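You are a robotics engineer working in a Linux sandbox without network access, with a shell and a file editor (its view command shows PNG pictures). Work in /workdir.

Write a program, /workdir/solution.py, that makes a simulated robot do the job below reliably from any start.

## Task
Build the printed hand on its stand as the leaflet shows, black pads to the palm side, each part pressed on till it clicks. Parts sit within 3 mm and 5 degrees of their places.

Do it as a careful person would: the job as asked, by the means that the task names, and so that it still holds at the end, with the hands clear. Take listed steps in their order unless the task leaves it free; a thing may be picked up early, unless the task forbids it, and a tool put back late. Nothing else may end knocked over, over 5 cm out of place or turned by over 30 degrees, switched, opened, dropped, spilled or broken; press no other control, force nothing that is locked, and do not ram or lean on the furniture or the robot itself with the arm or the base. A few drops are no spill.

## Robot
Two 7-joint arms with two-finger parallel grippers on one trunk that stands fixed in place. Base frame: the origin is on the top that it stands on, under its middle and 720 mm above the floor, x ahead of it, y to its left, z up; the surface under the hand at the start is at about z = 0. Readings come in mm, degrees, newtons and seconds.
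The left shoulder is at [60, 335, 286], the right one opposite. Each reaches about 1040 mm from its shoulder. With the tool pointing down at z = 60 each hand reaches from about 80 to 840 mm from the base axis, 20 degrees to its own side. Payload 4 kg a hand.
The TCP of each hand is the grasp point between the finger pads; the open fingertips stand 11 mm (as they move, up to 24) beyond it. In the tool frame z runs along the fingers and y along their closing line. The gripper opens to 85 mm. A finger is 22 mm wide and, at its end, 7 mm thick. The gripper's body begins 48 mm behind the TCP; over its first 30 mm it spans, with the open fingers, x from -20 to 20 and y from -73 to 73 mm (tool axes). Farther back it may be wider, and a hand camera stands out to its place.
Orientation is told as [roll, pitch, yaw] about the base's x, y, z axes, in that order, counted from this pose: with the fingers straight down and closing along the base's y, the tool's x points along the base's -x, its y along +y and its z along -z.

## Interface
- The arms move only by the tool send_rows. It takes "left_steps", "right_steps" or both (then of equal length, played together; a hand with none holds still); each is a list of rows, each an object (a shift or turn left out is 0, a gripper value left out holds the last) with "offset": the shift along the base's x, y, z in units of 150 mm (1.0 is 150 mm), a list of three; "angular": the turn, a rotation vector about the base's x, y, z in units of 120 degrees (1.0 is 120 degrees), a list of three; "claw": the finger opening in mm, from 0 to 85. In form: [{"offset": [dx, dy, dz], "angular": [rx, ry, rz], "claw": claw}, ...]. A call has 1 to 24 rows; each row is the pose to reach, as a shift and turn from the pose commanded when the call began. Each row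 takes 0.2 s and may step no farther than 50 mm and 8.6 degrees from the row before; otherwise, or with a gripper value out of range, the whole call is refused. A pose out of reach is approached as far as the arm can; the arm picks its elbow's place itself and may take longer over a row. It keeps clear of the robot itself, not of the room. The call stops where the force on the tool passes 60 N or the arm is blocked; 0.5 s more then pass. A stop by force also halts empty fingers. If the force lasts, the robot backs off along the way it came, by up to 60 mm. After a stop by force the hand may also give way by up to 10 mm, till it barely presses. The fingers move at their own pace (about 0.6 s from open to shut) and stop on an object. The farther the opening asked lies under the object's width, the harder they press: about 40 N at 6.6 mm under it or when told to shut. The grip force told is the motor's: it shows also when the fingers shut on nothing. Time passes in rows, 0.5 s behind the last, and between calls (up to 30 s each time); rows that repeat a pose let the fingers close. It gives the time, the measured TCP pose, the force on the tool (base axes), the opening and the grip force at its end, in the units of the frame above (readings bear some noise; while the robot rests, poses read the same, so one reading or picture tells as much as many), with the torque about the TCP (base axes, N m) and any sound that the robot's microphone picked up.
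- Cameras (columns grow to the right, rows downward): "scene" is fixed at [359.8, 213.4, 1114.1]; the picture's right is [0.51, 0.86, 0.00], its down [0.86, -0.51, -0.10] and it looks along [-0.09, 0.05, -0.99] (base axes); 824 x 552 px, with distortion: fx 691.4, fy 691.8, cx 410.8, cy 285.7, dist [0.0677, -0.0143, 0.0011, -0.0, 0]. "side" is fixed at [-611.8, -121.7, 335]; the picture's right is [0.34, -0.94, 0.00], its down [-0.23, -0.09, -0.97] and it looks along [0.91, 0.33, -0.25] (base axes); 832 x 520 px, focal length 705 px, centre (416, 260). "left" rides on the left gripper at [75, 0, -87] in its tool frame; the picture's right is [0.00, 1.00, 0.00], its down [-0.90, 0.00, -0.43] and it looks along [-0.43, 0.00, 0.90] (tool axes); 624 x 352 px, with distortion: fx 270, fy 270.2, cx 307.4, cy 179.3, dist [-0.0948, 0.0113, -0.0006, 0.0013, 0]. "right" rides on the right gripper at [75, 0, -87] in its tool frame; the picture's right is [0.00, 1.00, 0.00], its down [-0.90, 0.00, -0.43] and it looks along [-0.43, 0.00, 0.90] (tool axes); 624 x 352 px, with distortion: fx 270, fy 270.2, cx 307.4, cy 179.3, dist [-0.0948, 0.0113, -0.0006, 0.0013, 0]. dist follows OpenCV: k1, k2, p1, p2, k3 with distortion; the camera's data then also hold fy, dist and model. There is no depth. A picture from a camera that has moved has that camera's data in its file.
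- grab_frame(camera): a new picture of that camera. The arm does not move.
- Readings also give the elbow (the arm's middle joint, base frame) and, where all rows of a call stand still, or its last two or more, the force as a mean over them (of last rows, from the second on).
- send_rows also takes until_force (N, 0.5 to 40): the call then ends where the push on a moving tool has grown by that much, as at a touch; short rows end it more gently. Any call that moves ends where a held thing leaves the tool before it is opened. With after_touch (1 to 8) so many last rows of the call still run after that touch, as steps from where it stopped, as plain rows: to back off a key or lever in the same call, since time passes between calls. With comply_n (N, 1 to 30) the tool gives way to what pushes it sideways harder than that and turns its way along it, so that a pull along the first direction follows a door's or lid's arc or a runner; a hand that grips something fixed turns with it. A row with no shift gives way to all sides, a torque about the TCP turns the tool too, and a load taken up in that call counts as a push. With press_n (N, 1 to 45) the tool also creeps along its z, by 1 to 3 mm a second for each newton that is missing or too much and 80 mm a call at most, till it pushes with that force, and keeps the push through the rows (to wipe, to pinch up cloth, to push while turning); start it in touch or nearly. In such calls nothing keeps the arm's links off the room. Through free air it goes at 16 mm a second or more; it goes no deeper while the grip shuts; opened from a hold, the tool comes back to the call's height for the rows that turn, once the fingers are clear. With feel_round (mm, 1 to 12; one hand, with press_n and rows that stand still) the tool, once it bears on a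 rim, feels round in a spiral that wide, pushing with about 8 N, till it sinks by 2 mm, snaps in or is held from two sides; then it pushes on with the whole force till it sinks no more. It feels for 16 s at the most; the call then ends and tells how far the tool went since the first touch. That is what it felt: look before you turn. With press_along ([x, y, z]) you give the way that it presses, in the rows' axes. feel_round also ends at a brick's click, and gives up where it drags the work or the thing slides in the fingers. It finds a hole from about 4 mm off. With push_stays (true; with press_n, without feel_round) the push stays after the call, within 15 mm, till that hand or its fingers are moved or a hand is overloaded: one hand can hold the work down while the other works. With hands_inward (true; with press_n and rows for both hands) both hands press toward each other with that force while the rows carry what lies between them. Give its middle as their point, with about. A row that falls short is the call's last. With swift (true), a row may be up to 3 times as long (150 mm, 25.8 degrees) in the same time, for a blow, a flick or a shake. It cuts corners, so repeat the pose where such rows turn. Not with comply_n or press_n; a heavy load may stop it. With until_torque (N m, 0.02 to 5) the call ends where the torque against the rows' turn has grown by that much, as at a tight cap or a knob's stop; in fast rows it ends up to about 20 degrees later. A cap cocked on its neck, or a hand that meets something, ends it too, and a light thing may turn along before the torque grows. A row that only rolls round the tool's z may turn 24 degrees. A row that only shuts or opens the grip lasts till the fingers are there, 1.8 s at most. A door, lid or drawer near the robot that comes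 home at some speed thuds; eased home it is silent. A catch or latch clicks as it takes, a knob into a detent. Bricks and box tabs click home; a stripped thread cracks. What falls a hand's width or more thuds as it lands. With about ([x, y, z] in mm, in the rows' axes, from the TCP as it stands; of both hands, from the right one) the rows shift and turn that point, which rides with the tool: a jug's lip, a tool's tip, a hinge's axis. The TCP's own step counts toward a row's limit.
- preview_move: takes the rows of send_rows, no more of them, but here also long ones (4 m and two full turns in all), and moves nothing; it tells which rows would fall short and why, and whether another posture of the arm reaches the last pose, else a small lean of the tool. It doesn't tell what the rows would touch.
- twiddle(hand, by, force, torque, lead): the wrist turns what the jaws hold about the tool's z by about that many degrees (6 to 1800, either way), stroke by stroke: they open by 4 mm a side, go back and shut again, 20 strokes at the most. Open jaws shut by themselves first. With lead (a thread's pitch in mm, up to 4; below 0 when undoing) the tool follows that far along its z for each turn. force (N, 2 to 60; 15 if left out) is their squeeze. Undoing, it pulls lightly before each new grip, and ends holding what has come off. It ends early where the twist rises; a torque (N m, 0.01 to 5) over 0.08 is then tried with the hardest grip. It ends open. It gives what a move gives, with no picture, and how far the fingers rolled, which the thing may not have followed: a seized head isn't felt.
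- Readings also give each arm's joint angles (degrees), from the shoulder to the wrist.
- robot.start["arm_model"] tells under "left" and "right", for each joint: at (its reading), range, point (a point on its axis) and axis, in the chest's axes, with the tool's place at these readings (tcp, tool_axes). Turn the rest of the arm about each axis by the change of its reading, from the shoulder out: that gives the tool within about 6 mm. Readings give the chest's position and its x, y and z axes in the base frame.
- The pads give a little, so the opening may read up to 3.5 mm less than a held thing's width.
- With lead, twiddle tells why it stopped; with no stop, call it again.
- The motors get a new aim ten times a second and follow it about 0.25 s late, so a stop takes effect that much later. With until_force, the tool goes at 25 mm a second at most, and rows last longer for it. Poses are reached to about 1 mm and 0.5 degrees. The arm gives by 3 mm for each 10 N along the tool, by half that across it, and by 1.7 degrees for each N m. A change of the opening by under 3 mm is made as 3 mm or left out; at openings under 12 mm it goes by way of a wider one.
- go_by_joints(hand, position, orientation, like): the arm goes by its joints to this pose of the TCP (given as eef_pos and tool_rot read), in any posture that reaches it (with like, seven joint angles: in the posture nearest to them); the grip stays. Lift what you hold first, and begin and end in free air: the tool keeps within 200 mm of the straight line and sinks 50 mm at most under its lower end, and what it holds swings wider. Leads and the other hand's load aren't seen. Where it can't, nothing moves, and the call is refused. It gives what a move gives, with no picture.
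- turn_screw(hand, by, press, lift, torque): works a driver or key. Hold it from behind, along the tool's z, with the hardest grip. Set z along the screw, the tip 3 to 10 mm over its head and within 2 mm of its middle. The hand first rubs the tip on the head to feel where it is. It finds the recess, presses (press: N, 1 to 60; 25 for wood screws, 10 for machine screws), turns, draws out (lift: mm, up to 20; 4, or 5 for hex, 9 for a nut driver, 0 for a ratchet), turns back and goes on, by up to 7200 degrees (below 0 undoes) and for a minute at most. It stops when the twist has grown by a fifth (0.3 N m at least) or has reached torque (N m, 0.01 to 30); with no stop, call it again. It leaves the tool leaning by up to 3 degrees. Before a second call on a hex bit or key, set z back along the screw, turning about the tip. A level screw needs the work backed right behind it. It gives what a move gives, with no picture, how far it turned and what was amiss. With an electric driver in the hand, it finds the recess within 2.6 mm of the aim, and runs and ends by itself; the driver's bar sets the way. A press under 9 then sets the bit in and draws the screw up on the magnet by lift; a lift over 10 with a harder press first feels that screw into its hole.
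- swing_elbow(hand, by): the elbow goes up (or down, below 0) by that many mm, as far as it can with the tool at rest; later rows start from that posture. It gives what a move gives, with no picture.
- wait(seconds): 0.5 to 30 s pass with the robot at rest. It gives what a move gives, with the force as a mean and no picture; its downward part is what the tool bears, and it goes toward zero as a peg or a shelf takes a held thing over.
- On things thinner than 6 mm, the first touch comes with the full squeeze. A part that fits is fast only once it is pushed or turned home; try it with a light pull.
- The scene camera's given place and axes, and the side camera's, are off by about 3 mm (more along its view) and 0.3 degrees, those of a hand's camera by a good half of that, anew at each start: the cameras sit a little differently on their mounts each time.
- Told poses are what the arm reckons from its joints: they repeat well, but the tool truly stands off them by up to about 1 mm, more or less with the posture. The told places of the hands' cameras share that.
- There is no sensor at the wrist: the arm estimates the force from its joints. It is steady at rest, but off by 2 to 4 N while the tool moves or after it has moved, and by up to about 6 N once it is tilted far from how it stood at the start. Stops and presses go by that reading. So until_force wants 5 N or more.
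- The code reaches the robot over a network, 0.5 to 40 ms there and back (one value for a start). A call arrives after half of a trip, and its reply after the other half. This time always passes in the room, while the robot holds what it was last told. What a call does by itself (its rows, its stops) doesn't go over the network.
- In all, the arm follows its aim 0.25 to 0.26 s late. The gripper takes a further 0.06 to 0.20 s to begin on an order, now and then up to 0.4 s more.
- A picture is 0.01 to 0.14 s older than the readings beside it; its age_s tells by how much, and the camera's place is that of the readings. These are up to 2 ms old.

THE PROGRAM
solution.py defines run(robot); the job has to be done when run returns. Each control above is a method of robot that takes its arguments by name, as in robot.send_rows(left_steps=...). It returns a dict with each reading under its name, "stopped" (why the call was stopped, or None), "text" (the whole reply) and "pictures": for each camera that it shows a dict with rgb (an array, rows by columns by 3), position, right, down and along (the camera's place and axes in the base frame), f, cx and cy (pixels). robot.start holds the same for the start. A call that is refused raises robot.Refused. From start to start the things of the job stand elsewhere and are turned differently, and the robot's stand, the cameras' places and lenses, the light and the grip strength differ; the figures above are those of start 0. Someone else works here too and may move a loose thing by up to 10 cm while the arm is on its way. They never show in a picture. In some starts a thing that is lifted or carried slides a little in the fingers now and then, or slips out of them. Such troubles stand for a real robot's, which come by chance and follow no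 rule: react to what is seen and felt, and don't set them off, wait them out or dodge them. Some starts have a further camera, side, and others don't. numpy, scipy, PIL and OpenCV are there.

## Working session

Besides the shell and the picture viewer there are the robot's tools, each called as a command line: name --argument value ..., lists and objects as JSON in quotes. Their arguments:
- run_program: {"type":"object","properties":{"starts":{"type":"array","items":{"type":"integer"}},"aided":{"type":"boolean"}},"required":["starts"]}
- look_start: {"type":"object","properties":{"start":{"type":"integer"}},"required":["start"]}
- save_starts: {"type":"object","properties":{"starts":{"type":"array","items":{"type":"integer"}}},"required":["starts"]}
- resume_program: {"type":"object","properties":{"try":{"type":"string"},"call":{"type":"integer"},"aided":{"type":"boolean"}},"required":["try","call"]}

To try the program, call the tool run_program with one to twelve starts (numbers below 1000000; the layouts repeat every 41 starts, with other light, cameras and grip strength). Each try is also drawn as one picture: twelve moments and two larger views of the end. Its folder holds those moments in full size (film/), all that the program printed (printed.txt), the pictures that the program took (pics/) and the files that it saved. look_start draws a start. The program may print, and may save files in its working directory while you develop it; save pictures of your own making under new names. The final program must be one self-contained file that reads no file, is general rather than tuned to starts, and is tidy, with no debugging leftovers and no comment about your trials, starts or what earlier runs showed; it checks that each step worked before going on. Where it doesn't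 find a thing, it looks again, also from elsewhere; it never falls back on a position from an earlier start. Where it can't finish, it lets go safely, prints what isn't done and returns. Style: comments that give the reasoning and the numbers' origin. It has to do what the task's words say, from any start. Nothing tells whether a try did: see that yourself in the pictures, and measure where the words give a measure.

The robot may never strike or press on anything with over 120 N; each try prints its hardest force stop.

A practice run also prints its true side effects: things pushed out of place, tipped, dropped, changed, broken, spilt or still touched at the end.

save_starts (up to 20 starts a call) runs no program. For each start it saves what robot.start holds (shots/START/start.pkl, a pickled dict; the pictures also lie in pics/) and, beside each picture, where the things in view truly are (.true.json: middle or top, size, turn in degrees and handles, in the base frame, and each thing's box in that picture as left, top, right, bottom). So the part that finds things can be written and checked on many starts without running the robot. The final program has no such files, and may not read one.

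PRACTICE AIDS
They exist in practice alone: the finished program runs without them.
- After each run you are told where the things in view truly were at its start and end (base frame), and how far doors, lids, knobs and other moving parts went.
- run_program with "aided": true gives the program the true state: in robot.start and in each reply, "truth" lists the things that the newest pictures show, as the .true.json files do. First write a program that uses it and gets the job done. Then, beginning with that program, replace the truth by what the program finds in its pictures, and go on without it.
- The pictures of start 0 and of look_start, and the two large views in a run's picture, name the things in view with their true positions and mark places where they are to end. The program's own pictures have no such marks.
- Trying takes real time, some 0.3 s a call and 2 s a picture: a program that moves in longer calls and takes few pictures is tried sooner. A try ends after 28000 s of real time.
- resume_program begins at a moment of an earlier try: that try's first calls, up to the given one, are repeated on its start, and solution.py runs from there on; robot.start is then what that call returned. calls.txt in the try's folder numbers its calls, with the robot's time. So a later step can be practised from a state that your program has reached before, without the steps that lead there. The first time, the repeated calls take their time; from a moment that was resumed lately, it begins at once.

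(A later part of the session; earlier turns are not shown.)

```bash
cd /workdir && cat src/c_sight.py
```

```text
# ---------------------------------------------------------------------- sight

# Each colour's hue once the bench is balanced to grey, and how far off it may be seen.
HUES = {"red": (3, 14), "orange": (22, 13), "yellow": (44, 15), "green": (116, 32),
        "blue": (221, 28)}


class View:
    """A picture, its camera, and the moving things (blinds) that stood in its way."""

    def __init__(self, picture, blinds=(), arm=None):
        self.blinds, self.arm = list(blinds), arm
        self.told = camera_pose(picture)
        self.focal = np.array([picture["f"], picture.get("fy", picture["f"])], float)
        self.centre = np.array([picture["cx"], picture["cy"]], float)
        self.dist = np.array(picture.get("dist", np.zeros(5)), float)
        rgb = np.asarray(picture["rgb"], np.float32)
        some = rgb[::4, ::4].reshape(-1, 3) + 1
        some = some[some.mean(1) >= np.percentile(some.mean(1), 35)]
        # Most of any picture is grey bench or white robot, which tells the colour cast.
        self.rgb = cv2.GaussianBlur(rgb / np.median(some / some.mean(1)[:, None], 0), (0, 0), 0.7)
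        self.size = np.array(rgb.shape[1::-1])
        self.channels = {}

    @property
    def pose(self):
        return self.told @ self.arm.mount if self.arm else self.told

    @property
    def exact(self):
        """Whether it is from a hand camera that has been calibrated."""
        return self.arm is not None and self.arm.stand is not None

    def channel(self, colour):
        """How much of that colour each pixel has. It mixes linearly, so blur moves no edge."""
        if colour not in self.channels:
            if colour in HUES:
                hue, saturation, value = cv2.split(cv2.cvtColor(self.rgb, cv2.COLOR_RGB2HSV))
                near = np.clip((HUES[colour][1] - np.abs(wrap(hue - HUES[colour][0]))) / 6, 0, 1)
                self.channels[colour] = saturation * value * near
            else:
                self.channels[colour] = self.rgb.mean(2)
        return self.channels[colour]

    def pixels(self, points, pose=None):
        """Where points in the base frame show, for the camera as it stood or at `pose`."""
        seen = moved(inverse(self.pose if pose is None else pose), points)
        x, y = np.moveaxis(seen[..., :2] / np.maximum(seen[..., 2:], 1), -1, 0)
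        k1, k2, p1, p2, k3 = self.dist
        r = np.minimum(x * x + y * y, 2.6)      # the lens model only holds inside the picture
        gain = 1 + r * (k1 + r * (k2 + r * k3)) + np.clip(2 * (p1 * y + p2 * x), -0.1, 0.1)
        return np.stack([x * gain + p2 * r, y * gain + p1 * r], -1) * self.focal + self.centre

    def on_level(self, pixel, z):
        """The point at that height that shows at the pixel."""
        plain = ((np.array(pixel, float) - self.centre) / self.focal)[None, None]
        way = self.pose[:3, :3] @ np.r_[cv2.undistortPoints(plain, np.eye(3), self.dist).ravel(), 1]
        return self.pose[:3, 3] + way * (z - self.pose[2, 3]) / min(way[2], -1e-3)

    def scale(self, points):
        """Pixels to the mm there."""
        return self.focal[0] / np.maximum((points - self.pose[:3, 3]) @ self.pose[:3, 2], 1)

    def resolves(self, points):
        """Whether a fingertip there would show large enough, and steeply enough to be placed."""
        steep = unit(self.pose[:3, 3] - points)[..., 2]
        return (steep > 0.4) & (steep * self.scale(points) > 0.3)

    def frames(self, pixels, border=3):
        return ((pixels > border) & (pixels < self.size - 1 - border)).all(-1)

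    def shows(self, points, solids=()):
        return (self.frames(self.pixels(points))
                & ~screened(points, self.pose[:3, 3], self.blinds + list(solids)))


def sample(image, pixels):
    return map_coordinates(image, np.moveaxis(pixels[..., ::-1], -1, 0), order=1, mode="nearest")


def hull(pixels):
    """The indices of a convex outline, closed, and the outward normals of its sides."""
    loop = cv2.convexHull(pixels.astype(np.float32), returnPoints=False).ravel()
    loop = np.r_[loop, loop[0]]
    return loop, unit(np.diff(pixels[loop], axis=0))[:, ::-1] * (1, -1)


def faces(piece, pose, eye):
    towards = moved(inverse(pose), [eye])[0] - piece.corners.mean(0)
    return piece.facing is None or unit(towards) @ piece.facing > 0.2


def rim(view, camera, pieces, pose):
    """Points along a thing's outlines in a view, the outward normals there, and the signs."""
    points, normals, signs = [np.zeros((0, 3))], [np.zeros((0, 2))], [np.zeros(0)]
    for piece in pieces:
        if not faces(piece, pose, camera[:3, 3]):
            continue
        pixels = view.pixels(moved(pose, piece.corners), camera)
        loop, outward = hull(pixels)
        run = np.r_[0, np.cumsum(length(np.diff(pixels[loop], axis=0)))]
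        at = np.arange(1, run[-1], max(2, run[-1] / 160))
        along = np.transpose([np.interp(at, run, axis) for axis in piece.corners[loop].T])
        spots = view.pixels(moved(pose, along), camera)
        keep = np.ones(len(at), bool)
        for other in piece.hidden:
            if faces(other, pose, camera[:3, 3]):
                cover = view.pixels(moved(pose, other.corners), camera)
                edge, out = hull(cover)
                keep &= ((spots[:, None] - cover[edge[1:]]) * out).sum(2).max(1) > 2
        points.append(along[keep])
        normals.append(outward[np.searchsorted(run, at[keep]) - 1])
        signs.append(np.full(keep.sum(), piece.sign))
    return np.vstack(points), np.vstack(normals), np.concatenate(signs)


def edges(image, pixels, normals, signs, reach):
    """How far along each normal the picture has its edge, and whether it has one at all."""
    steps = np.arange(-np.ceil(reach) - 1.5, np.ceil(reach) + 1.6, 0.5)
    profile = sample(image, pixels[:, None] + steps[:, None] * normals[:, None])
    drop = profile[:, :-4] + profile[:, 1:-3] - profile[:, 3:-1] - profile[:, 4:]
    drop = drop * signs[:, None] / 3
    before, here, after = drop[:, :-2], drop[:, 1:-1], drop[:, 2:]
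    steps = steps[3:-3]
    peaks = here * (here >= before) * (here > after) * np.exp(-(steps / reach) ** 2)
    best = np.arange(len(pixels)), peaks.argmax(1)
    bend = np.minimum(before[best] - 2 * here[best] + after[best], -1e-6)
    offsets = steps[best[1]] + np.clip(0.25 * (before[best] - after[best]) / bend, -0.25, 0.25)
    return offsets, peaks[best] > 1.1       # grey levels a pixel; the grain gives under one


def nudge(change):
    return shift(*change[:3]) @ spin(change[3:6])


Fit = namedtuple("Fit", "pose mount missed")    # missed: the share of the outline without an edge


def fit(views, colour, pieces, pose, spread, reaches, solids=(), mount_spread=(0,) * 6):
    """Moves a thing's outlines onto the edges in the views.

    The spreads tell how far the thing (along and about its axes, set level) and the camera on
    its mount may well be off; each round looks for edges within the next of `reaches` pixels.
    """
    spread = np.r_[spread, mount_spread].astype(float)
    change, steps = np.zeros(12), np.eye(12)[spread > 0] * 0.01
    level = shift(*pose[:3, 3]) @ flat(yaw=yaw_of(pose))
    attitude = inverse(level) @ pose

    def placed(change):
        return level @ nudge((change * spread)[:6]) @ attitude, nudge((change * spread)[6:])

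    for reach in reaches:
        matches, looked = [], 0
        thing, mount = placed(change)
        for view in views:
            points, normals, signs = rim(view, view.pose @ mount, pieces, thing)
            pixels = view.pixels(moved(thing, points), view.pose @ mount)
            offsets, found = edges(view.channel(colour), pixels, normals, signs, reach)
            shown = view.shows(moved(thing, points), solids)
            looked, keep = looked + shown.sum(), shown & found
            matches.append((view, points[keep], normals[keep],
                            (pixels + offsets[:, None] * normals)[keep]))

        def gaps(change):
            thing, mount = placed(change)
            return np.concatenate(
                [((view.pixels(moved(thing, points), view.pose @ mount) - edge) * normals).sum(1)
                 for view, points, normals, edge in matches])

        gap, step = gaps(change), np.zeros(len(steps))
        slopes = np.transpose([(gaps(change + little) - gap) * 100 for little in steps])
        for _ in range(4):
            # Wrong edges get little weight. Neighbouring points err together, so each one
            # counts as good to a whole pixel only.
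            weighted = slopes.T / (1 + ((gap + slopes @ step) / (0.35 * reach)) ** 2)
            step = -np.linalg.solve(weighted @ slopes + np.eye(len(steps)),
                                    weighted @ gap + change[spread > 0])
        change[spread > 0] += step
    # Ten more points count as missed, so that a mere glimpse proves nothing.
    return Fit(*placed(change), 1 - (np.abs(gap + slopes @ step) < 1.3).sum() / (looked + 10))


def bright_rectangles(view, piece, area, solids=()):
    """Poses at which a level, rectangular piece best meets edges on all four of its sides.

    `area` holds the corners of the ground to search. Places before or behind the solids are
    left out. The yaw is found modulo 180.
    """
    grain, (half_x, half_y, z) = 2.5, piece.corners.max(0)
    x, y = np.meshgrid(*(np.arange(a, b, grain) for a, b in zip(area.min(0)[:2], area.max(0)[:2])))
    level = np.dstack([x, y, np.full_like(x, z)])
    image = sample(view.channel("white"), view.pixels(level))      # as seen from straight above
    image = cv2.GaussianBlur(np.log(image + 15), (0, 0), 0.8)
    eye, few = view.pose[:3, 3], level[::6, ::6]
    beyond = eye + (few - eye) * eye[2] / (eye[2] - z)
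    shown = view.shows(beyond.reshape(-1, 3), solids).reshape(few.shape[:2]).astype(np.uint8)
    slopes, yaws = np.dstack(np.gradient(image)[::-1]), np.arange(-180, 0, 5)
    patch = np.dstack(np.meshgrid(*[np.arange(-33, 34) * grain] * 2))
    scores = np.zeros((len(yaws),) + x.shape, np.float32)
    for score, yaw in zip(scores, yaws):
        axes = flat(yaw=yaw)[:2, :2].T.astype(np.float32)
        for (out, along), half, span in ((axes, half_x, half_y), (axes[::-1], half_y, half_x)):
            sides = np.exp(-((np.abs(patch @ out) - half) / 2) ** 2)
            sides *= np.abs(patch @ along) < span - 2
            sides *= np.sign(patch @ out) / sides.sum()
            # Any step of 10 % in brightness counts fully, so a few harsh edges don't win.
            score -= cv2.filter2D(np.tanh(slopes @ out / 0.02), -1, sides)
    best = scores.max(0) / 2 * cv2.resize(shown, x.shape[::-1], interpolation=cv2.INTER_NEAREST)
    # Three sides of four, as at the end of any bright bar, would score 0.75.
    peaks = np.argwhere((best == cv2.dilate(best, np.ones((13, 13)))) & (best > 0.8))
    return [flat(x[j, i], y[j, i], yaws[scores[:, j, i].argmax()])
            for j, i in peaks[np.argsort(-best[tuple(peaks.T)])][:3]]


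def on_ground(mm, degrees):
    """The spread of a thing that can only slide and turn on the bench."""
    return mm, mm, 0, 0, 0, degrees


def find_stand(view):
    """The stand is a black block on a pale plate, somewhere before the robot."""
    for pose in bright_rectangles(view, STAND[0], corners((0, 780), (-720, 720), [0])):
        best = fit([view], "white", STAND, pose, on_ground(6, 4), (5, 3, 2))
        block, *plate = sample(view.channel("white"), view.pixels(
            moved(best.pose, [(0, 0, SEAT_HEIGHT), (-52, 0, 6), (52, 0, 6)])))
        if block < 0.5 * min(plate):
            return best.pose
    return None


def find_leaflet(views, stand):
    """The leaflet is a white board behind the stand: brighter inside its rim than outside."""
    tries = stand @ np.array([flat(*place) for place in itertools.product(
        range(-220, 221, 11), range(160, 361, 9), range(-27, 28, 3))])
    border = np.array([side for k in np.linspace(-0.9, 0.9, 9)
                       for side in ((k, -1, 0), (k, 1, 0), (-1, k, 0), (1, k, 0))])
    rims = [moved(tries @ BOARD, border * BOARD_HALF + mm * np.trunc(border)) for mm in (-7, 7)]
    scores = 0
    for view in views:
        inner, outer = map(view.pixels, rims)
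        image = np.log(view.channel("white") + 15)
        step = np.clip(sample(image, inner) - sample(image, outer) - 0.08, -0.1, 0.2)
        scores = scores + (step * view.frames(inner) * view.frames(outer)).sum(1)
    pieces = [Piece(moved(BOARD, SQUARE * BOARD_HALF), 1)]
    return fit(views, "white", pieces, tries[scores.argmax()], (15, 15, 0, 0, 0, 4), (8, 5, 4),
               trunk_solids(0)).pose


# A patch of one colour: its convex outline, middle and area, and a cut-out (1 on it, 0 off it).
Blob = namedtuple("Blob", "view outline pixel area origin share", defaults=[None] * 5)


def middle_of(pixels):
    sums = cv2.moments(cv2.convexHull(pixels.astype(np.float32)))
    return np.array([sums["m10"], sums["m01"]]) / max(sums["m00"], 1)


def blobs(view, colour):
    amount = view.channel(colour)
    # The parts' saturation is 0.6 to 0.95; that of floor and walls stays under 0.4.
    mask = (amount > 9) & (amount > 0.42 * view.rgb.max(2))
    count, labels, stats, _ = cv2.connectedComponentsWithStats(mask.astype(np.uint8))
    # Measured against the colour close by, a shaded face counts as fully as a lit one.
    share = np.clip(amount / (0.7 * np.maximum(cv2.dilate(amount, np.ones((7, 7))), 16)), 0, 1)
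    for label in range(1, count):
        left, top, width, height, area = stats[label]
        x, y = max(left - 30, 0), max(top - 30, 0)
        window = np.s_[y:top + height + 30, x:left + width + 30]
        own = (labels[window] == label).astype(np.uint8)
        # A part's side can lie in deep shadow, but its top is always lit.
        if area >= 25 and (amount[window] * own).max() > 22:
            outline = (cv2.convexHull(cv2.findNonZero(own)) + (x, y)).astype(np.float32)
            yield Blob(view, outline, middle_of(outline), area, np.array([x, y]),
                       share[window] * cv2.dilate(own, np.ones((7, 7))))


def covers(blob, point):
    """Whether the point shows on the blob, give or take what the camera's place is off by."""
    inside = cv2.pointPolygonTest(blob.outline, blob.view.pixels([point])[0].tolist(), True)
    return inside / blob.view.scale(point) > (-2 if blob.view.exact else -9)


def misfit(blob, pieces, pose):
    """By what share of its area a blob differs from how a part would look at that pose."""
    drawn = np.zeros(np.array(blob.share.shape) * 2, np.uint8)
    pieces = [piece for piece in pieces if faces(piece, pose, blob.view.pose[:3, 3])]
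    outlines = [blob.view.pixels(moved(pose, piece.corners)) for piece in pieces]
    # Each view is off by up to 2 mm with the arm's posture; that much of a shift is free.
    free = 2 * blob.view.scale(pose[:3, 3])
    origin = blob.origin - np.clip(blob.pixel - middle_of(np.vstack(outlines)), -free, free)
    for piece, pixels in zip(pieces, outlines):
        fine = np.round(np.clip((pixels - origin) * 2 + 0.5, -999, 999) * 16).astype(np.int32)
        cv2.fillConvexPoly(drawn, cv2.convexHull(fine), 255 * (piece.sign > 0), shift=4)
    drawn = cv2.GaussianBlur(cv2.resize(drawn, blob.share.shape[::-1]), (0, 0), 1.4)
    share = np.minimum(drawn / np.float32(0.75 * 255), 1)
    # The 200 pixels added make a small, far blob count for less.
    return ((share - blob.share) ** 2).sum() / (blob.area + 200)


Guess = namedtuple("Guess", "cost part pose costs")     # the cost is the mean of the views' costs


def guess_part(parts, seen, stand, lying=False):
    """Which of the parts, all of one colour, the blobs may show, and how: the best guess first."""
    def judged(part, pieces, pose):
        costs = np.array([misfit(blob, pieces, pose) for blob in seen])
        return Guess(costs.mean(), part, pose, costs)

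    def spot(z):
        return np.mean([blob.view.on_level(blob.pixel, z) for blob in seen], 0)

    rough, guesses = [], []
    for part, quarter in itertools.product(parts, range(4 if lying else 1)):
        z = HALF if lying else part.middle[2]
        middle = spot(z + ground_at(stand, spot(z + PLATE[2] / 2)))
        poses = [shift(*middle) @ flat(yaw=90 * quarter + yaw) @ spin([90 * lying, 0, 0])
                 @ shift(*-part.middle) for yaw in range(0, 90, 15)]
        bare = [piece for piece in part.pieces if piece.sign > 0]
        rough.append(min((judged(part, bare, pose) for pose in poses), key=BY_COST))
    for _, part, pose, _ in sorted(rough, key=BY_COST)[:2 + lying]:
        # It may also lie on a rounded corner, which is 1.7 mm farther out than a side.
        for turn in range(0, 360, 45 if lying else 90):
            start = shift(z=1.7 * (turn % 90 > 0)) @ pose @ flat(yaw=turn)
            best = fit([blob.view for blob in seen], part.colour, part.pieces, start,
                       on_ground(3, 10), (5, 3, 2))
            guesses.append(judged(part, part.pieces, best.pose))
    if not lying and min(guesses, key=BY_COST).cost > 0.06:
        guesses += guess_part(parts, seen, stand, lying=True)
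    return sorted(guesses, key=BY_COST)


def guess_palm(views, pose, solids):
    """The palm fitted either way round; the cost is the share of its outline that is missed."""
    fits = [fit(views, "white", PALM.pieces, pose @ flat(yaw=yaw), on_ground(6, 5),
                (9, 5, 3, 2), solids) for yaw in (0, 180)]
    guesses = [Guess(each.missed, PALM, each.pose, np.array([each.missed])) for each in fits]
    return sorted(guesses, key=BY_COST)


def find_palm(view, area, solids):
    """The palm's top is a bright bar, with a lower one at its end for the thumb."""
    for pose in bright_rectangles(view, PALM.pieces[0], area, solids):
        best = guess_palm([view], pose, solids)[0]
        if best.cost < 0.25:
            return best.pose
    return None


def find_held(view, arm):
    """Where the part in the arm's fingers is now, or None if the picture doesn't tell.

    The jaws shade its sides, so only its ends count. One picture can't tell a slide along the
    line of sight; the part is taken to have gone the way its weight pulls.
    """
    part = arm.held
    view.blinds = [box(arm.pose @ flat(yaw=yaw), (-12, arm.opening / 2 - 3.2, -30), (12, 50, 60))
                   for yaw in (0, 180) if part is not PALM]
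    fits = []
    for drop in (0, 4, 8, 12):
        best = fit([view], part.colour, part.pieces, shift(z=-drop) @ arm.pose @ arm.hold,
                   part.play, (7, 4, 3, 2))
        fits.append(best._replace(missed=best.missed + drop / 150))     # short slides are likelier
        if best.missed < 0.35:
            break
    best = min(fits, key=attrgetter("missed"))
    return best.pose if best.missed < 0.6 else None
```

```bash
cd /workdir && cat src/d_bench.py
```

```text
# ---------------------------------------------------------------------- bench

PATCH = SQUARE * (15, 15, 0)    # as much of the bench as a part covers


class Thing:
    """A loose part on the bench, as far as it is known."""

    def __init__(self, colour, pose, part=None, sure=False):
        self.colour, self.pose, self.part = colour, pose, part
        self.sure = sure        # whether its kind, place and pad side are settled
        self.seen = []          # its blobs in the hand cameras' pictures
        self.eyes = []          # where it has been looked at from

    def middle(self):
        return moved(self.pose, [self.part.middle if self.part else (0, 0, 18)])[0]

    def standing(self):
        return self.pose[2, 2] > 0.9

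    def solids(self, skin):
        if self.sure:
            return self.part.solids(self.pose, skin)
        if self.part is PALM:
            return [box(self.pose, (-75, -13, 0), (75, 13, PALM.height), 3 * skin)]
        if self.part:
            return self.part.solids(self.pose, 3 * skin)
        return [box(self.pose, (-9, -9, 0), (9, 9, 46), 5 * skin)]

    def extent(self, solids):
        """Points that must all show for it to show whole; the stand's plate may hide its foot."""
        if self.part is PALM:
            return moved(self.pose, corners((-47, 0, 47), (-13, 13), [Palm.TOP]))
        height = self.part.height if self.part else 42
        points = moved(self.pose, corners((-9, 9), (-9, 9), (2, 18, height)))
        points[:, 2] = np.maximum(points[:, 2], PLATE[2] + 2)
        # Its place may be a rough one, but it is surely not inside anything else.
        gaps = distance(points, solids)
        return points[gaps >= min(1, gaps.max())]

    def identify(self, blob, guess, limit, lead):
        """Weighs a new sight of it with the last three, or alone: it may have been nudged since.

        The best guess must cost less than `limit`. It is sure once it beats each rival by `lead`
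        in one view at least.
        """
        for seen in [self.seen[-3:] + [blob]] + [[blob]] * bool(self.seen):
            best, *others = guess(seen)
            if best.cost < limit:
                self.part, self.pose, self.seen = best.part, best.pose, seen
                # Of a fallen part it is enough to know which end is its foot.
                axes = np.s_[:3, 1 if self.standing() else 2:3]
                rivals = [other for other in others if other.part is not best.part
                          or (other.pose * best.pose)[axes].sum(0).min() < 0.75]
                self.sure = len(seen) > 1 and all((rival.costs - best.costs).max() > lead
                                                  for rival in rivals)
                return True
        return False


class Bench:
    """What stands where, kept up to date from every picture."""

    def __init__(self, robot):
        self.robot = robot
        self.arms = [Arm(robot, side) for side in ("left", "right")]
        self.stand = self.leaflet = None
        self.things, self.built = [], []
        self.unseen = np.zeros((0, 3))      # where a missing part could still be

    def other(self, arm):
        return self.arms[arm is self.arms[0]]

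    def find(self, part):
        return next((thing for thing in self.things if thing.sure and thing.part is part), None)

    def coloured(self, colour):
        return [thing for thing in self.things if thing.colour == colour]

    def missing(self):
        return [part for part in PARTS if part not in self.built]

    def loose(self, colour):
        taken = self.built + [arm.held for arm in self.arms]
        return [part for part in PARTS if part.colour == colour and part not in taken]

    def solids(self, spare, skip=(), stand=None):
        """All but the moving arms. With spare = 1 each is grown by how ill its place is known."""
        stand = self.stand if stand is None else stand
        solids = trunk_solids(6 * spare) + stand_solids(stand, spare)
        solids += leaflet_solids(self.leaflet, 9 * spare)
        for arm in self.arms:
            solids += arm.pillar(6 * spare)
        for part in self.built:
            solids += part.solids(stand @ part.seat, 0.5 * spare)
        for thing in self.things:
            solids += thing.solids(1.5 * spare) if thing not in skip else []
        return solids

    def grid(self, pitch, z, inset=0):
        return moved(self.stand, corners(*(np.arange(low + inset, high - inset, pitch)
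                                           for low, high in zip(TABLE_LOW, TABLE_HIGH)), [z]))

    def picture(self, arm=None):
        """A new view from that arm's camera, or else from the fixed one."""
        name = arm.side if arm else "scene"
        blinds = [solid for each in self.arms if each is not arm for solid in each.solids(0)]
        if arm:
            blinds += finger_solids(arm.pose, arm.opening) + arm.solids(0)[:1]
        for each in self.arms:
            blinds += each.held.solids(each.pose @ each.hold, 8) if each.held else []
        return View(self.robot.grab_frame(camera=name)["pictures"][name], blinds, arm)

    def look(self, arm=None):
        view = self.picture(arm)
        self.take_in(view)
        return view

    def take_in(self, view):
        self.take_in_palm(view)
        for colour in HUES:
            self.take_in_colour(view, colour)
        around = [view.shows(self.unseen + way, self.solids(0)) for way in PATCH]
        self.unseen = self.unseen[~(np.all(around, 0) & view.resolves(self.unseen))]
        view.channels.clear()       # things keep their views, and these would take 5 MB each

    def take_in_palm(self, view):
        if not self.loose("white"):
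            return
        thing = next((thing for thing in self.things if thing.part is PALM), None)
        if not thing:
            pose = find_palm(view, self.grid(100, 0, 40), self.solids(0))
            if pose is None:
                return
            thing = Thing("white", pose, PALM)
            self.things.append(thing)
        solids = self.solids(0, [thing])
        if view.exact and not thing.sure and view.shows(thing.extent(solids), solids).all():
            thing.eyes.append(view.pose[:3, 3])
            # Seen end on, it fits both ways round to within 6 %; from a side they differ by 25 %.
            if not thing.identify(view, lambda views: guess_palm(views, thing.pose, solids),
                                  limit=0.3, lead=0.12):
                self.things.remove(thing)

    def take_in_colour(self, view, colour):
        """Forgets what is no longer there, notes what is new, and examines what shows whole."""
        parts, found = self.loose(colour), list(blobs(view, colour))
        screens = self.solids(0.5, self.coloured(colour))

        def in_sight(thing):
            return (view.resolves(thing.middle())
                    and view.shows(thing.extent(screens), screens).all())

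        for thing in self.coloured(colour):
            there = any(covers(blob, thing.middle()) for blob in found)
            if not parts or (not there and in_sight(thing)):
                self.things.remove(thing)
        for blob in sorted(found, key=lambda blob: -blob.area) if parts else []:
            if any(covers(blob, moved(self.stand @ part.seat, [part.middle])[0])
                   for part in self.built if part.colour == colour):
                continue
            owners = [thing for thing in self.coloured(colour) if covers(blob, thing.middle())]
            owners = owners or self.note(blob, colour)
            if not (owners and view.exact and in_sight(owners[0])):
                continue
            for thing in owners:
                thing.eyes.append(view.pose[:3, 3])
            # Rough sightings may well be of one and the same thing; two examined ones are not.
            thing = max(owners, key=lambda thing: len(thing.seen))
            if thing.sure or sum(bool(each.seen) for each in owners) > 1:
                continue
            # A pad that is seen at all squarely covers 10 to 30 % of a part; chance makes 3 %.
            if thing.identify(blob, lambda seen: guess_part(parts, seen, self.stand),
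                              limit=0.15, lead=0.055):
                self.settle_twins(thing, owners)

    def note(self, blob, colour):
        """Makes a new thing of a blob, unless it is a glimpse of something known."""
        view = blob.view
        spot = view.on_level(blob.pixel, 18)
        at = moved(inverse(self.stand), [spot])[0, :2]
        known = leaflet_solids(self.leaflet, 4) + trunk_solids(4)
        for thing in self.coloured(colour):
            known += thing.solids(4 if thing.sure else 1)
        for part in self.built:
            known += part.solids(self.stand @ part.seat, 8)
        # The smallest part shows 300 square mm; a third of it may do.
        if (blob.area > 100 * view.scale(spot) ** 2 and ((TABLE_LOW < at) & (at < TABLE_HIGH)).all()
                and view.resolves(spot) and view.shows([spot], known)[0]):
            self.things.append(Thing(colour, shift(*spot[:2])))
            return self.things[-1:]
        return []

    def settle_twins(self, thing, owners):
        """No two things stand on one spot, and there is only one of each part."""
        for other in self.coloured(thing.colour):
            if other is thing:
                continue
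            if other in owners or length(other.middle() - thing.middle()) < 16:
                self.things.remove(other)
            elif thing.sure and other.sure and other.part is thing.part:
                other.sure, other.seen, other.eyes = False, [], []
```

```bash
cd /workdir && cat src/e_plan.py
```

```text
# ------------------------------------------------------------------- planning

BACK_OFF = 55.0     # the hand comes and goes this far along its own axis: more than a link's height
WIDE = 85.0         # fingers wide open, out of their camera's way

Way = namedtuple("Way", "cost arm grip opening")


def backed_off(tool, mm=BACK_OFF):
    return tool @ shift(z=-mm)


def from_above(tool):
    """Whether the fingers close level and lean no more than the hand's body allows."""
    return abs(tool[2, 1]) < 0.2 and lean_of(tool) < 62


def grips_for(thing):
    part = thing.part
    grips = [grip for grip in part.grips if from_above(thing.pose @ grip.tool)]
    if thing.standing():
        return grips
    # To be fetched out of a corner, a fallen part may be taken any way round, or by its ends.
    level = shift(*thing.middle()) @ flat(yaw=yaw_of(thing.pose @ spin([0, 90, 0])))
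    return grips + [part.grip(inverse(thing.pose) @ level @ grip_at(0, 0, yaw, lean))
                    for yaw in range(0, 360, 15) for lean in LEANS]


def raised(tools, floor=2):
    """The tools raised, where need be, till the fingers' lowest corner is at that height."""
    tools = tools.copy()
    tools[..., 2, 3] += np.maximum(floor - moved(tools, SQUARE * (11, 17, 24))[..., 2].min(-1), 0)
    return tools


class Planner:
    """Finds poses and routes that keep the arms, and what they hold, clear of everything."""

    def __init__(self, bench):
        self.bench = bench
        self.rests = {}
        self.trails = {arm.side: [] for arm in bench.arms}      # waypoints that have served lately
        self.tried = []     # part, arm and tool pose of each grip that has been gone for
        self.chance = np.random.default_rng(0)

    def obstacles(self, arm, skip=None, resting=True):
        """The other arm counts as at rest, since it goes there before this one works."""
        other = self.bench.other(arm)
        joints = self.rests[other][1] if resting else None
        return (self.bench.solids(1, [skip], arm.stand) + wall_solids(self.bench.stand)
                + other.solids(20, joints))

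    @staticmethod
    def hand_room(tools, opening, solids):
        balls = gripper_balls(opening)
        places = moved(tools, balls[:, :3])
        return (np.minimum(distance(places, solids), 4 * places[..., 2] - 3 * balls[:, 3])
                - balls[:, 3]).min(-1)

    @staticmethod
    def link_room(arm, joints, solids):
        places, radii = arm.link_balls(joints)
        return (distance(places, solids) - radii).min(-1) - 8

    def room(self, arm, tools, opening, solids, back=0):
        """The least gap round arm and hand at each pose and on the way back from it."""
        room = self.hand_room(tools, opening, solids)
        for mm in np.linspace(0, back, 5)[1:] if back else []:
            free = room > 0
            hand = self.hand_room(backed_off(tools[free], mm), opening, solids)
            room[free] = np.minimum(room[free], hand)
        for mm in {0, back}:
            free = room > 0
            if free.any():
                joints, good = arm.posture(backed_off(tools[free], mm))
                links = np.where(good, self.link_room(arm, joints, solids), -1)
                room[free] = np.minimum(room[free], links)
        return room

    def room_to_look(self, arm, tools):
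        """The same for fingers that may come shut and open only there."""
        solids = self.obstacles(arm)
        return np.min([self.room(arm, tools, WIDE, solids), self.hand_room(tools, 45, solids),
                       self.hand_room(tools, 5, solids)], 0)

    # Routes.

    def choose_rest(self, arm):
        """High up and drawn in, as far from the stand and the other arm as the walls allow."""
        polar = np.array([(arm.outward * bearing, radius, 340.0, 0, 0, 0)
                          for radius in (240, 300) for bearing in range(-50, 71, 10)])
        poses = arm.unpolar(polar)
        solids = wall_solids(self.bench.stand) + trunk_solids(20)
        rooms = self.room(arm, poses, WIDE, solids).reshape(2, -1)
        free = rooms > min(25, rooms.max() - 8)
        # It has to get there, so the first bearing that is blocked ends the choice.
        blocked = np.maximum.accumulate(~free & np.maximum.accumulate(free, 1), 1)
        merit = arm.outward * polar[:, 0] + 0.1 * polar[:, 1]
        pose = poses[np.argmax(merit + 1000 * (free & ~blocked).ravel())]
        self.rests[arm] = pose, arm.posture(pose[None])[0][0]

    def route(self, arm, goal, solids, refused=(), care=1.0):
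        """The quickest clear chain of joint moves to the goal, as poses and postures; or None.

        Rows would let the elbow wander off on long ways, so these go by the joints. Where no
        roomy route is found, it looks for a tighter one (less `care`) among more waypoints.
        """
        ends, trail = np.array([arm.aim, goal]), self.trails[arm.side]
        poses = np.array([*ends, *trail, *self.waypoints(arm, ends, 0 if care == 1 else 250)])
        joints, good = arm.posture(poses)
        good &= self.hand_room(poses, arm.opening, solids) > 3
        good &= self.link_room(arm, joints, solids) > 0
        good[:2], joints[0] = True, arm.joints
        poses, joints, known = poses[good], joints[good], good[:2 + len(trail)].sum()
        turns = np.abs(joints[:, None] - joints).max(2)
        balls = gripper_balls(arm.opening)
        if arm.held:
            load = arm.held.balls()
            balls = np.vstack([balls, np.c_[moved(arm.hold, load[:, :3]), load[:, 3]]])

        def gaps(tools, postures):
            """The room round the hand, under it, and round the arm."""
            places = moved(tools, balls[:, :3])
            # The bench counts as 50 mm high, since a link may have been moved to anywhere on it.
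            return np.transpose([(distance(places, solids) - balls[:, 3]).min(1),
                                 (places[..., 2] - balls[:, 3]).min(1) - 50,
                                 self.link_room(arm, postures, solids)])

        at_ends = np.minimum(gaps(ends, joints[:2]) - 2, 3)
        if at_ends[1, [0, 2]].min() < -4:
            return None
        errors = np.zeros((len(poses), 3))      # of the arm's model, known only at the ends
        errors[:2] = (ends - arm.forward(joints[:2])[0])[:, :3, 3]

        def clear(i, j):
            postures = np.linspace(joints[i], joints[j], int(turns[i, j] / 1.5) + 13)
            tools = arm.forward(postures)[0]
            tools[:, :3, 3] += np.linspace(errors[i], errors[j], len(tools))
            # Near its ends a route may be as tight as they are; elsewhere it keeps 15 mm off.
            away = length(tools[:, None, :3, 3] - ends[:, :3, 3])[..., None]
            needed = np.minimum((at_ends + 0.1 * care * away).min(1), (15 * care, 6, 5 * care))
            return (gaps(tools, postures) > needed).all()

        costs = turns + 20                  # a stop takes as long as 20 degrees
        if care < 1:
            costs[:known, :known] /= 4      # the way that led into a maze leads out of it again
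            costs[costs > 110] = 0          # new ways through one are found in short legs
        for leg in refused:
            costs[np.ix_(*np.abs(leg[:, None] - joints).max(2) < 8)] = 0
        checked = set()
        for _ in range(int(300 / care)):
            before = dijkstra(costs, indices=0, return_predecessors=True)[1]
            if before[1] < 0:
                break
            chain = [1]
            while chain[0]:
                chain.insert(0, before[chain[0]])
            for leg in zip(chain, chain[1:]):
                if leg not in checked and not clear(*leg):
                    costs[leg] = costs[leg[::-1]] = 0
                    break
                checked.add(leg)
            else:
                self.trails[arm.side] = trail[-24:] + list(poses[chain[:-1]])
                return [(poses[k], joints[k]) for k in chain[1:]]
        return self.route(arm, goal, solids, refused, 0.3) if care == 1 else None

    def can_carry(self, thing, way, goal):
        """Whether there will be a route to the goal once the thing is lifted."""
        solids = self.obstacles(way.arm, thing)
        arm = copy.copy(way.arm)
        arm.aim = backed_off(thing.pose @ way.grip.tool)
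        arm.joints, arm.opening = arm.posture(arm.aim[None])[0][0], way.grip.width
        arm.held, arm.hold = thing.part, inverse(way.grip.tool)
        return self.route(arm, goal, solids) is not None

    def waypoints(self, arm, ends, scattered):
        """Poses behind and above both ends and between them, and so many more by chance."""
        first, last = arm.polar(ends)
        points = [arm.polar(backed_off(ends, mm)) for mm in (50, 110)]
        for end, far in ((first, last), (last, first), ((first + last) / 2,) * 2):
            points.append([(end[0], radius, end[2] + rise, *turned)
                           for rise in (45, 110, 200, 290) if end[2] + rise < 480
                           for radius in {end[1], max(end[1] - 90, 240), 280, min(end[1] + 90, 460)}
                           for turned in {tuple(end[3:]), (far[3], 0, 0)}])
        points.append(np.linspace(first, last, scattered) + self.chance.normal(
            (0, 0, 80, 0, 0, 0), (12, 90, 80, 50, 12, 12), (scattered, 6)))
        return arm.unpolar(np.vstack([each for each in points if len(each)]))

    # Places to look from.

    def viewpoints(self, arm, targets, lowest):
        """Tool poses, drawn by chance, whose camera has one of the targets in its picture."""
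        count, draw = 500, self.chance.uniform
        poses = np.tile(np.eye(4), (count, 1, 1))
        pitch = self.chance.choice([0, 0, 0, 15, 30, -15], count)
        poses[:, :3, :3] = Rotation.from_euler("ZY", np.c_[draw(-180, 180, count), -pitch],
                                               degrees=True).as_matrix() @ DOWN[:3, :3]
        cameras = poses @ arm.camera
        rays = np.c_[draw(-0.95, 0.95, count), draw(-0.45, 0.4, count), np.ones(count)]
        rays = (cameras[:, :3, :3] @ rays[..., None])[..., 0]
        targets = targets[self.chance.integers(len(targets), size=count)]
        drop = lowest + 220 * draw(0, 1, count) ** 2 + cameras[:, 2, 3] - targets[:, 2]
        poses[:, :3, 3] = targets + rays * (drop / rays[:, 2])[:, None] - cameras[:, :3, 3]
        return poses[rays[:, 2] < -0.45]

    def best_views(self, lens, spots, worth, lowest, last_arm):
        """Arms and poses to look from, the best first.

        Each of `spots` is a set of points that must all show; worth(eyes) tells what it would
        bring to see each spot from each eye.
        """
        choices = []
        for arm in self.bench.arms:
            tools = self.viewpoints(arm, np.array([points.mean(0) for points, _ in spots]), lowest)
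            cameras = tools @ arm.camera
            gains = worth(cameras[:, :3, 3]).astype(float)
            for k, (points, _) in enumerate(spots):
                hidden = screened(moved(inverse(tools), points).reshape(-1, 3), arm.camera[:3, 3],
                                  finger_solids(np.eye(4), WIDE - 6))
                gains[:, k] *= (lens[arm].frames(lens[arm].pixels(points, cameras), 14).all(1)
                                & ~hidden.reshape(len(tools), -1).any(1))
            effort = np.abs(arm.polar(tools) - arm.polar(arm.aim[None])) @ (5, 1, 1, 2, 3, 3)
            gains /= (1 + effort / 1500 + 0.7 * (arm is not last_arm))[:, None]
            best = np.argsort(-gains.sum(1))[:250]
            best = best[self.room_to_look(arm, tools[best]) > 15][:40]
            for i in best:
                gain = sum(gains[i, k] for k, (points, solids) in enumerate(spots)
                           if gains[i, k] and not screened(points, cameras[i, :3, 3], solids).any())
                if gain > 0:
                    choices.append((gain, arm, tools[i]))
        return [choice[1:] for choice in sorted(choices, key=lambda choice: -choice[0])]

    # Grips.

    def can_seat(self, arm, part, grip):
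        if arm.stand is None or not grip.direct:
            return False
        tool = arm.stand @ part.seat @ grip.tool
        tools = np.array([shift(z=z) @ tool for z in np.linspace(0, part.hover, 4)])
        return (self.room(arm, tools, part.width + 12, self.obstacles(arm)) > 0).all()

    def failures(self, part, arm, tool):
        """How often much the same grip has come to nothing, since the part is still there."""
        changes = [inverse(tool) @ old for *who, old in self.tried if who == [part, arm]]
        return sum(length(each[:3, 3]) < 20 and length(spin_of(each)) < 20 for each in changes)

    def ways_to_lift(self, thing, grips):
        """Every arm and opening that can take the thing by one of the grips, the best first."""
        ways, plain = [], thing.pose @ np.array([grip.tool for grip in grips])
        # On the stand's plate or beside it the fingers must stop higher, by its block also short.
        depths = [raised(plain)] + [raised(backed_off(plain, mm), PLATE[2] + 2) for mm in (0, 7)]
        for arm, gap, depth in itertools.product(self.bench.arms, (17, 10), range(3)):
            tools, solids = depths[depth], self.obstacles(arm, thing)
            openings = gap + 1 + 3 * np.round([(grip.width - 1) / 3 for grip in grips])
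            for opening in set(openings):
                some = np.flatnonzero(openings == opening)
                rooms = self.room(arm, tools[some], opening, solids, BACK_OFF)
                for k, room in zip(some[rooms > 0], rooms[rooms > 0]):
                    failures = self.failures(thing.part, arm, tools[k])
                    grip = Grip(inverse(thing.pose) @ tools[k], grips[k].width,
                                grips[k].direct and not depth and not failures)
                    cost = lean_of(tools[k]) + 25 * max(0, grip.width - thing.part.width - 1) ** 0.5
                    cost += 6 * max(0, 8 - room) + 15 * (gap < 12) + 65 * depth + 150 * failures
                    ways.append(Way(cost, arm, grip, opening))
        return sorted(ways, key=BY_COST)

    def direct_ways(self, thing, last_arm):
        """The ways to lift it that also serve to press it on, with their travel counted in."""
        direct, part = [], thing.part
        # Only on the bench is it sure to stand straight; on a peg it can hang askew.
        if not thing.standing() or thing.pose[2, 3] > 3:
            return direct
        for way in self.ways_to_lift(thing, [grip for grip in part.grips if grip.direct]):
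            arm, tool = way.arm, way.grip.tool
            if self.can_seat(arm, part, way.grip):
                stops = np.array([arm.aim, thing.pose @ tool, arm.stand @ part.seat @ tool])
                twists = arm.polar(stops)[:, 3]
                effort = (np.abs(np.diff(twists)).sum() / 20 + 12 * (arm is not last_arm)
                          + np.maximum(np.abs(twists[1:]) - 140, 0).sum())
                direct.append(way._replace(cost=way.cost + effort))
        return sorted(direct, key=BY_COST)

    def free_spots(self, thing, keep_off):
        """Points on the bench with room round them, the handiest first."""
        bench = self.bench
        spots = bench.grid(35, 20, 70)
        free = distance(spots, bench.solids(1, [thing]))
        effort = length(spots - thing.middle()) + 0.5 * length(spots - bench.stand[:3, 3])
        effort += 6 * np.maximum(80 - free, 0)
        effort += 5 * np.maximum(140 - spots[:, 0], 0)      # better well before the mast
        if keep_off is not None:
            effort += 10 * np.maximum(150 - length(spots - keep_off), 0)
        effort[free < (85 if thing.part is PALM else 35)] = np.inf
        return spots[np.argsort(effort)] * (1, 1, 0)

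    def stopovers(self, thing, ways, keep_off=None):
        """Ways to lift the thing, each with a pose on a free spot where it is easier to take.

        It is stood up for a direct grip. A fallen part that the hand can't lean in on far
        enough for that is laid down again, turned so that it can.
        """
        part = thing.part
        nexts = [(arm, grip) for arm, grip in itertools.product(self.bench.arms, part.grips)
                 if grip.direct and lean_of(grip.tool) < 1 and self.can_seat(arm, part, grip)]
        yield from self.ways_to_put(thing, ways, np.eye(4), nexts, keep_off)
        if not thing.standing():
            middle = thing.middle()
            lying = shift(*-middle[:2], -ground_at(self.bench.stand, middle)) @ thing.pose
            nexts = [(arm, grip) for arm, grip in itertools.product(self.bench.arms, part.grips)
                     if from_above(lying @ grip.tool) and abs(lean_of(grip.tool) - 45) < 1]
            yield from self.ways_to_put(thing, ways, lying, nexts, keep_off)

    def ways_to_put(self, thing, ways, attitude, nexts, keep_off):
        """Ways and poses to put the thing down in that attitude for one of the next grips."""
        def cost(way):
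            leans = lean_of(np.array([thing.pose, attitude]) @ way.grip.tool)
            return way.cost + leans.max() - leans[0]

        ways = sorted((way for way in ways if from_above(attitude @ way.grip.tool)), key=cost)[:16]
        spots = self.free_spots(thing, keep_off)
        for batch in (spots[:25], spots[25:100:2], spots[100:300:4]) if ways else ():
            poses = np.array([flat(x, y, yaw) for x, y, _ in batch for yaw in range(0, 360, 30)])
            poses, handy = poses @ attitude, np.zeros(len(poses), bool)
            for arm, grip in nexts:
                # A spot must still serve when the part ends up a little off it.
                inward = shift(*15 * unit(arm.base - batch.mean(0)))
                handy |= np.all([self.room(arm, raised(off @ poses @ grip.tool), grip.width + 17,
                                           self.obstacles(arm, thing), BACK_OFF) > 5
                                 for off in (np.eye(4), inward)], 0)
            for way in ways if handy.any() else ():
                arm, tools = way.arm, raised(poses[handy] @ way.grip.tool)
                rooms = self.room(arm, tools, way.opening, self.obstacles(arm, thing), BACK_OFF)
                change = arm.polar(tools) - arm.polar((thing.pose @ way.grip.tool)[None])
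                costs = np.abs(change) @ (6, 1, 0, 2, 4, 4) + 20 * np.maximum(6 - rooms, 0)
                if rooms.max() > 0:
                    yield way, poses[handy][np.where(rooms > 0, costs, np.inf).argmin()]
```

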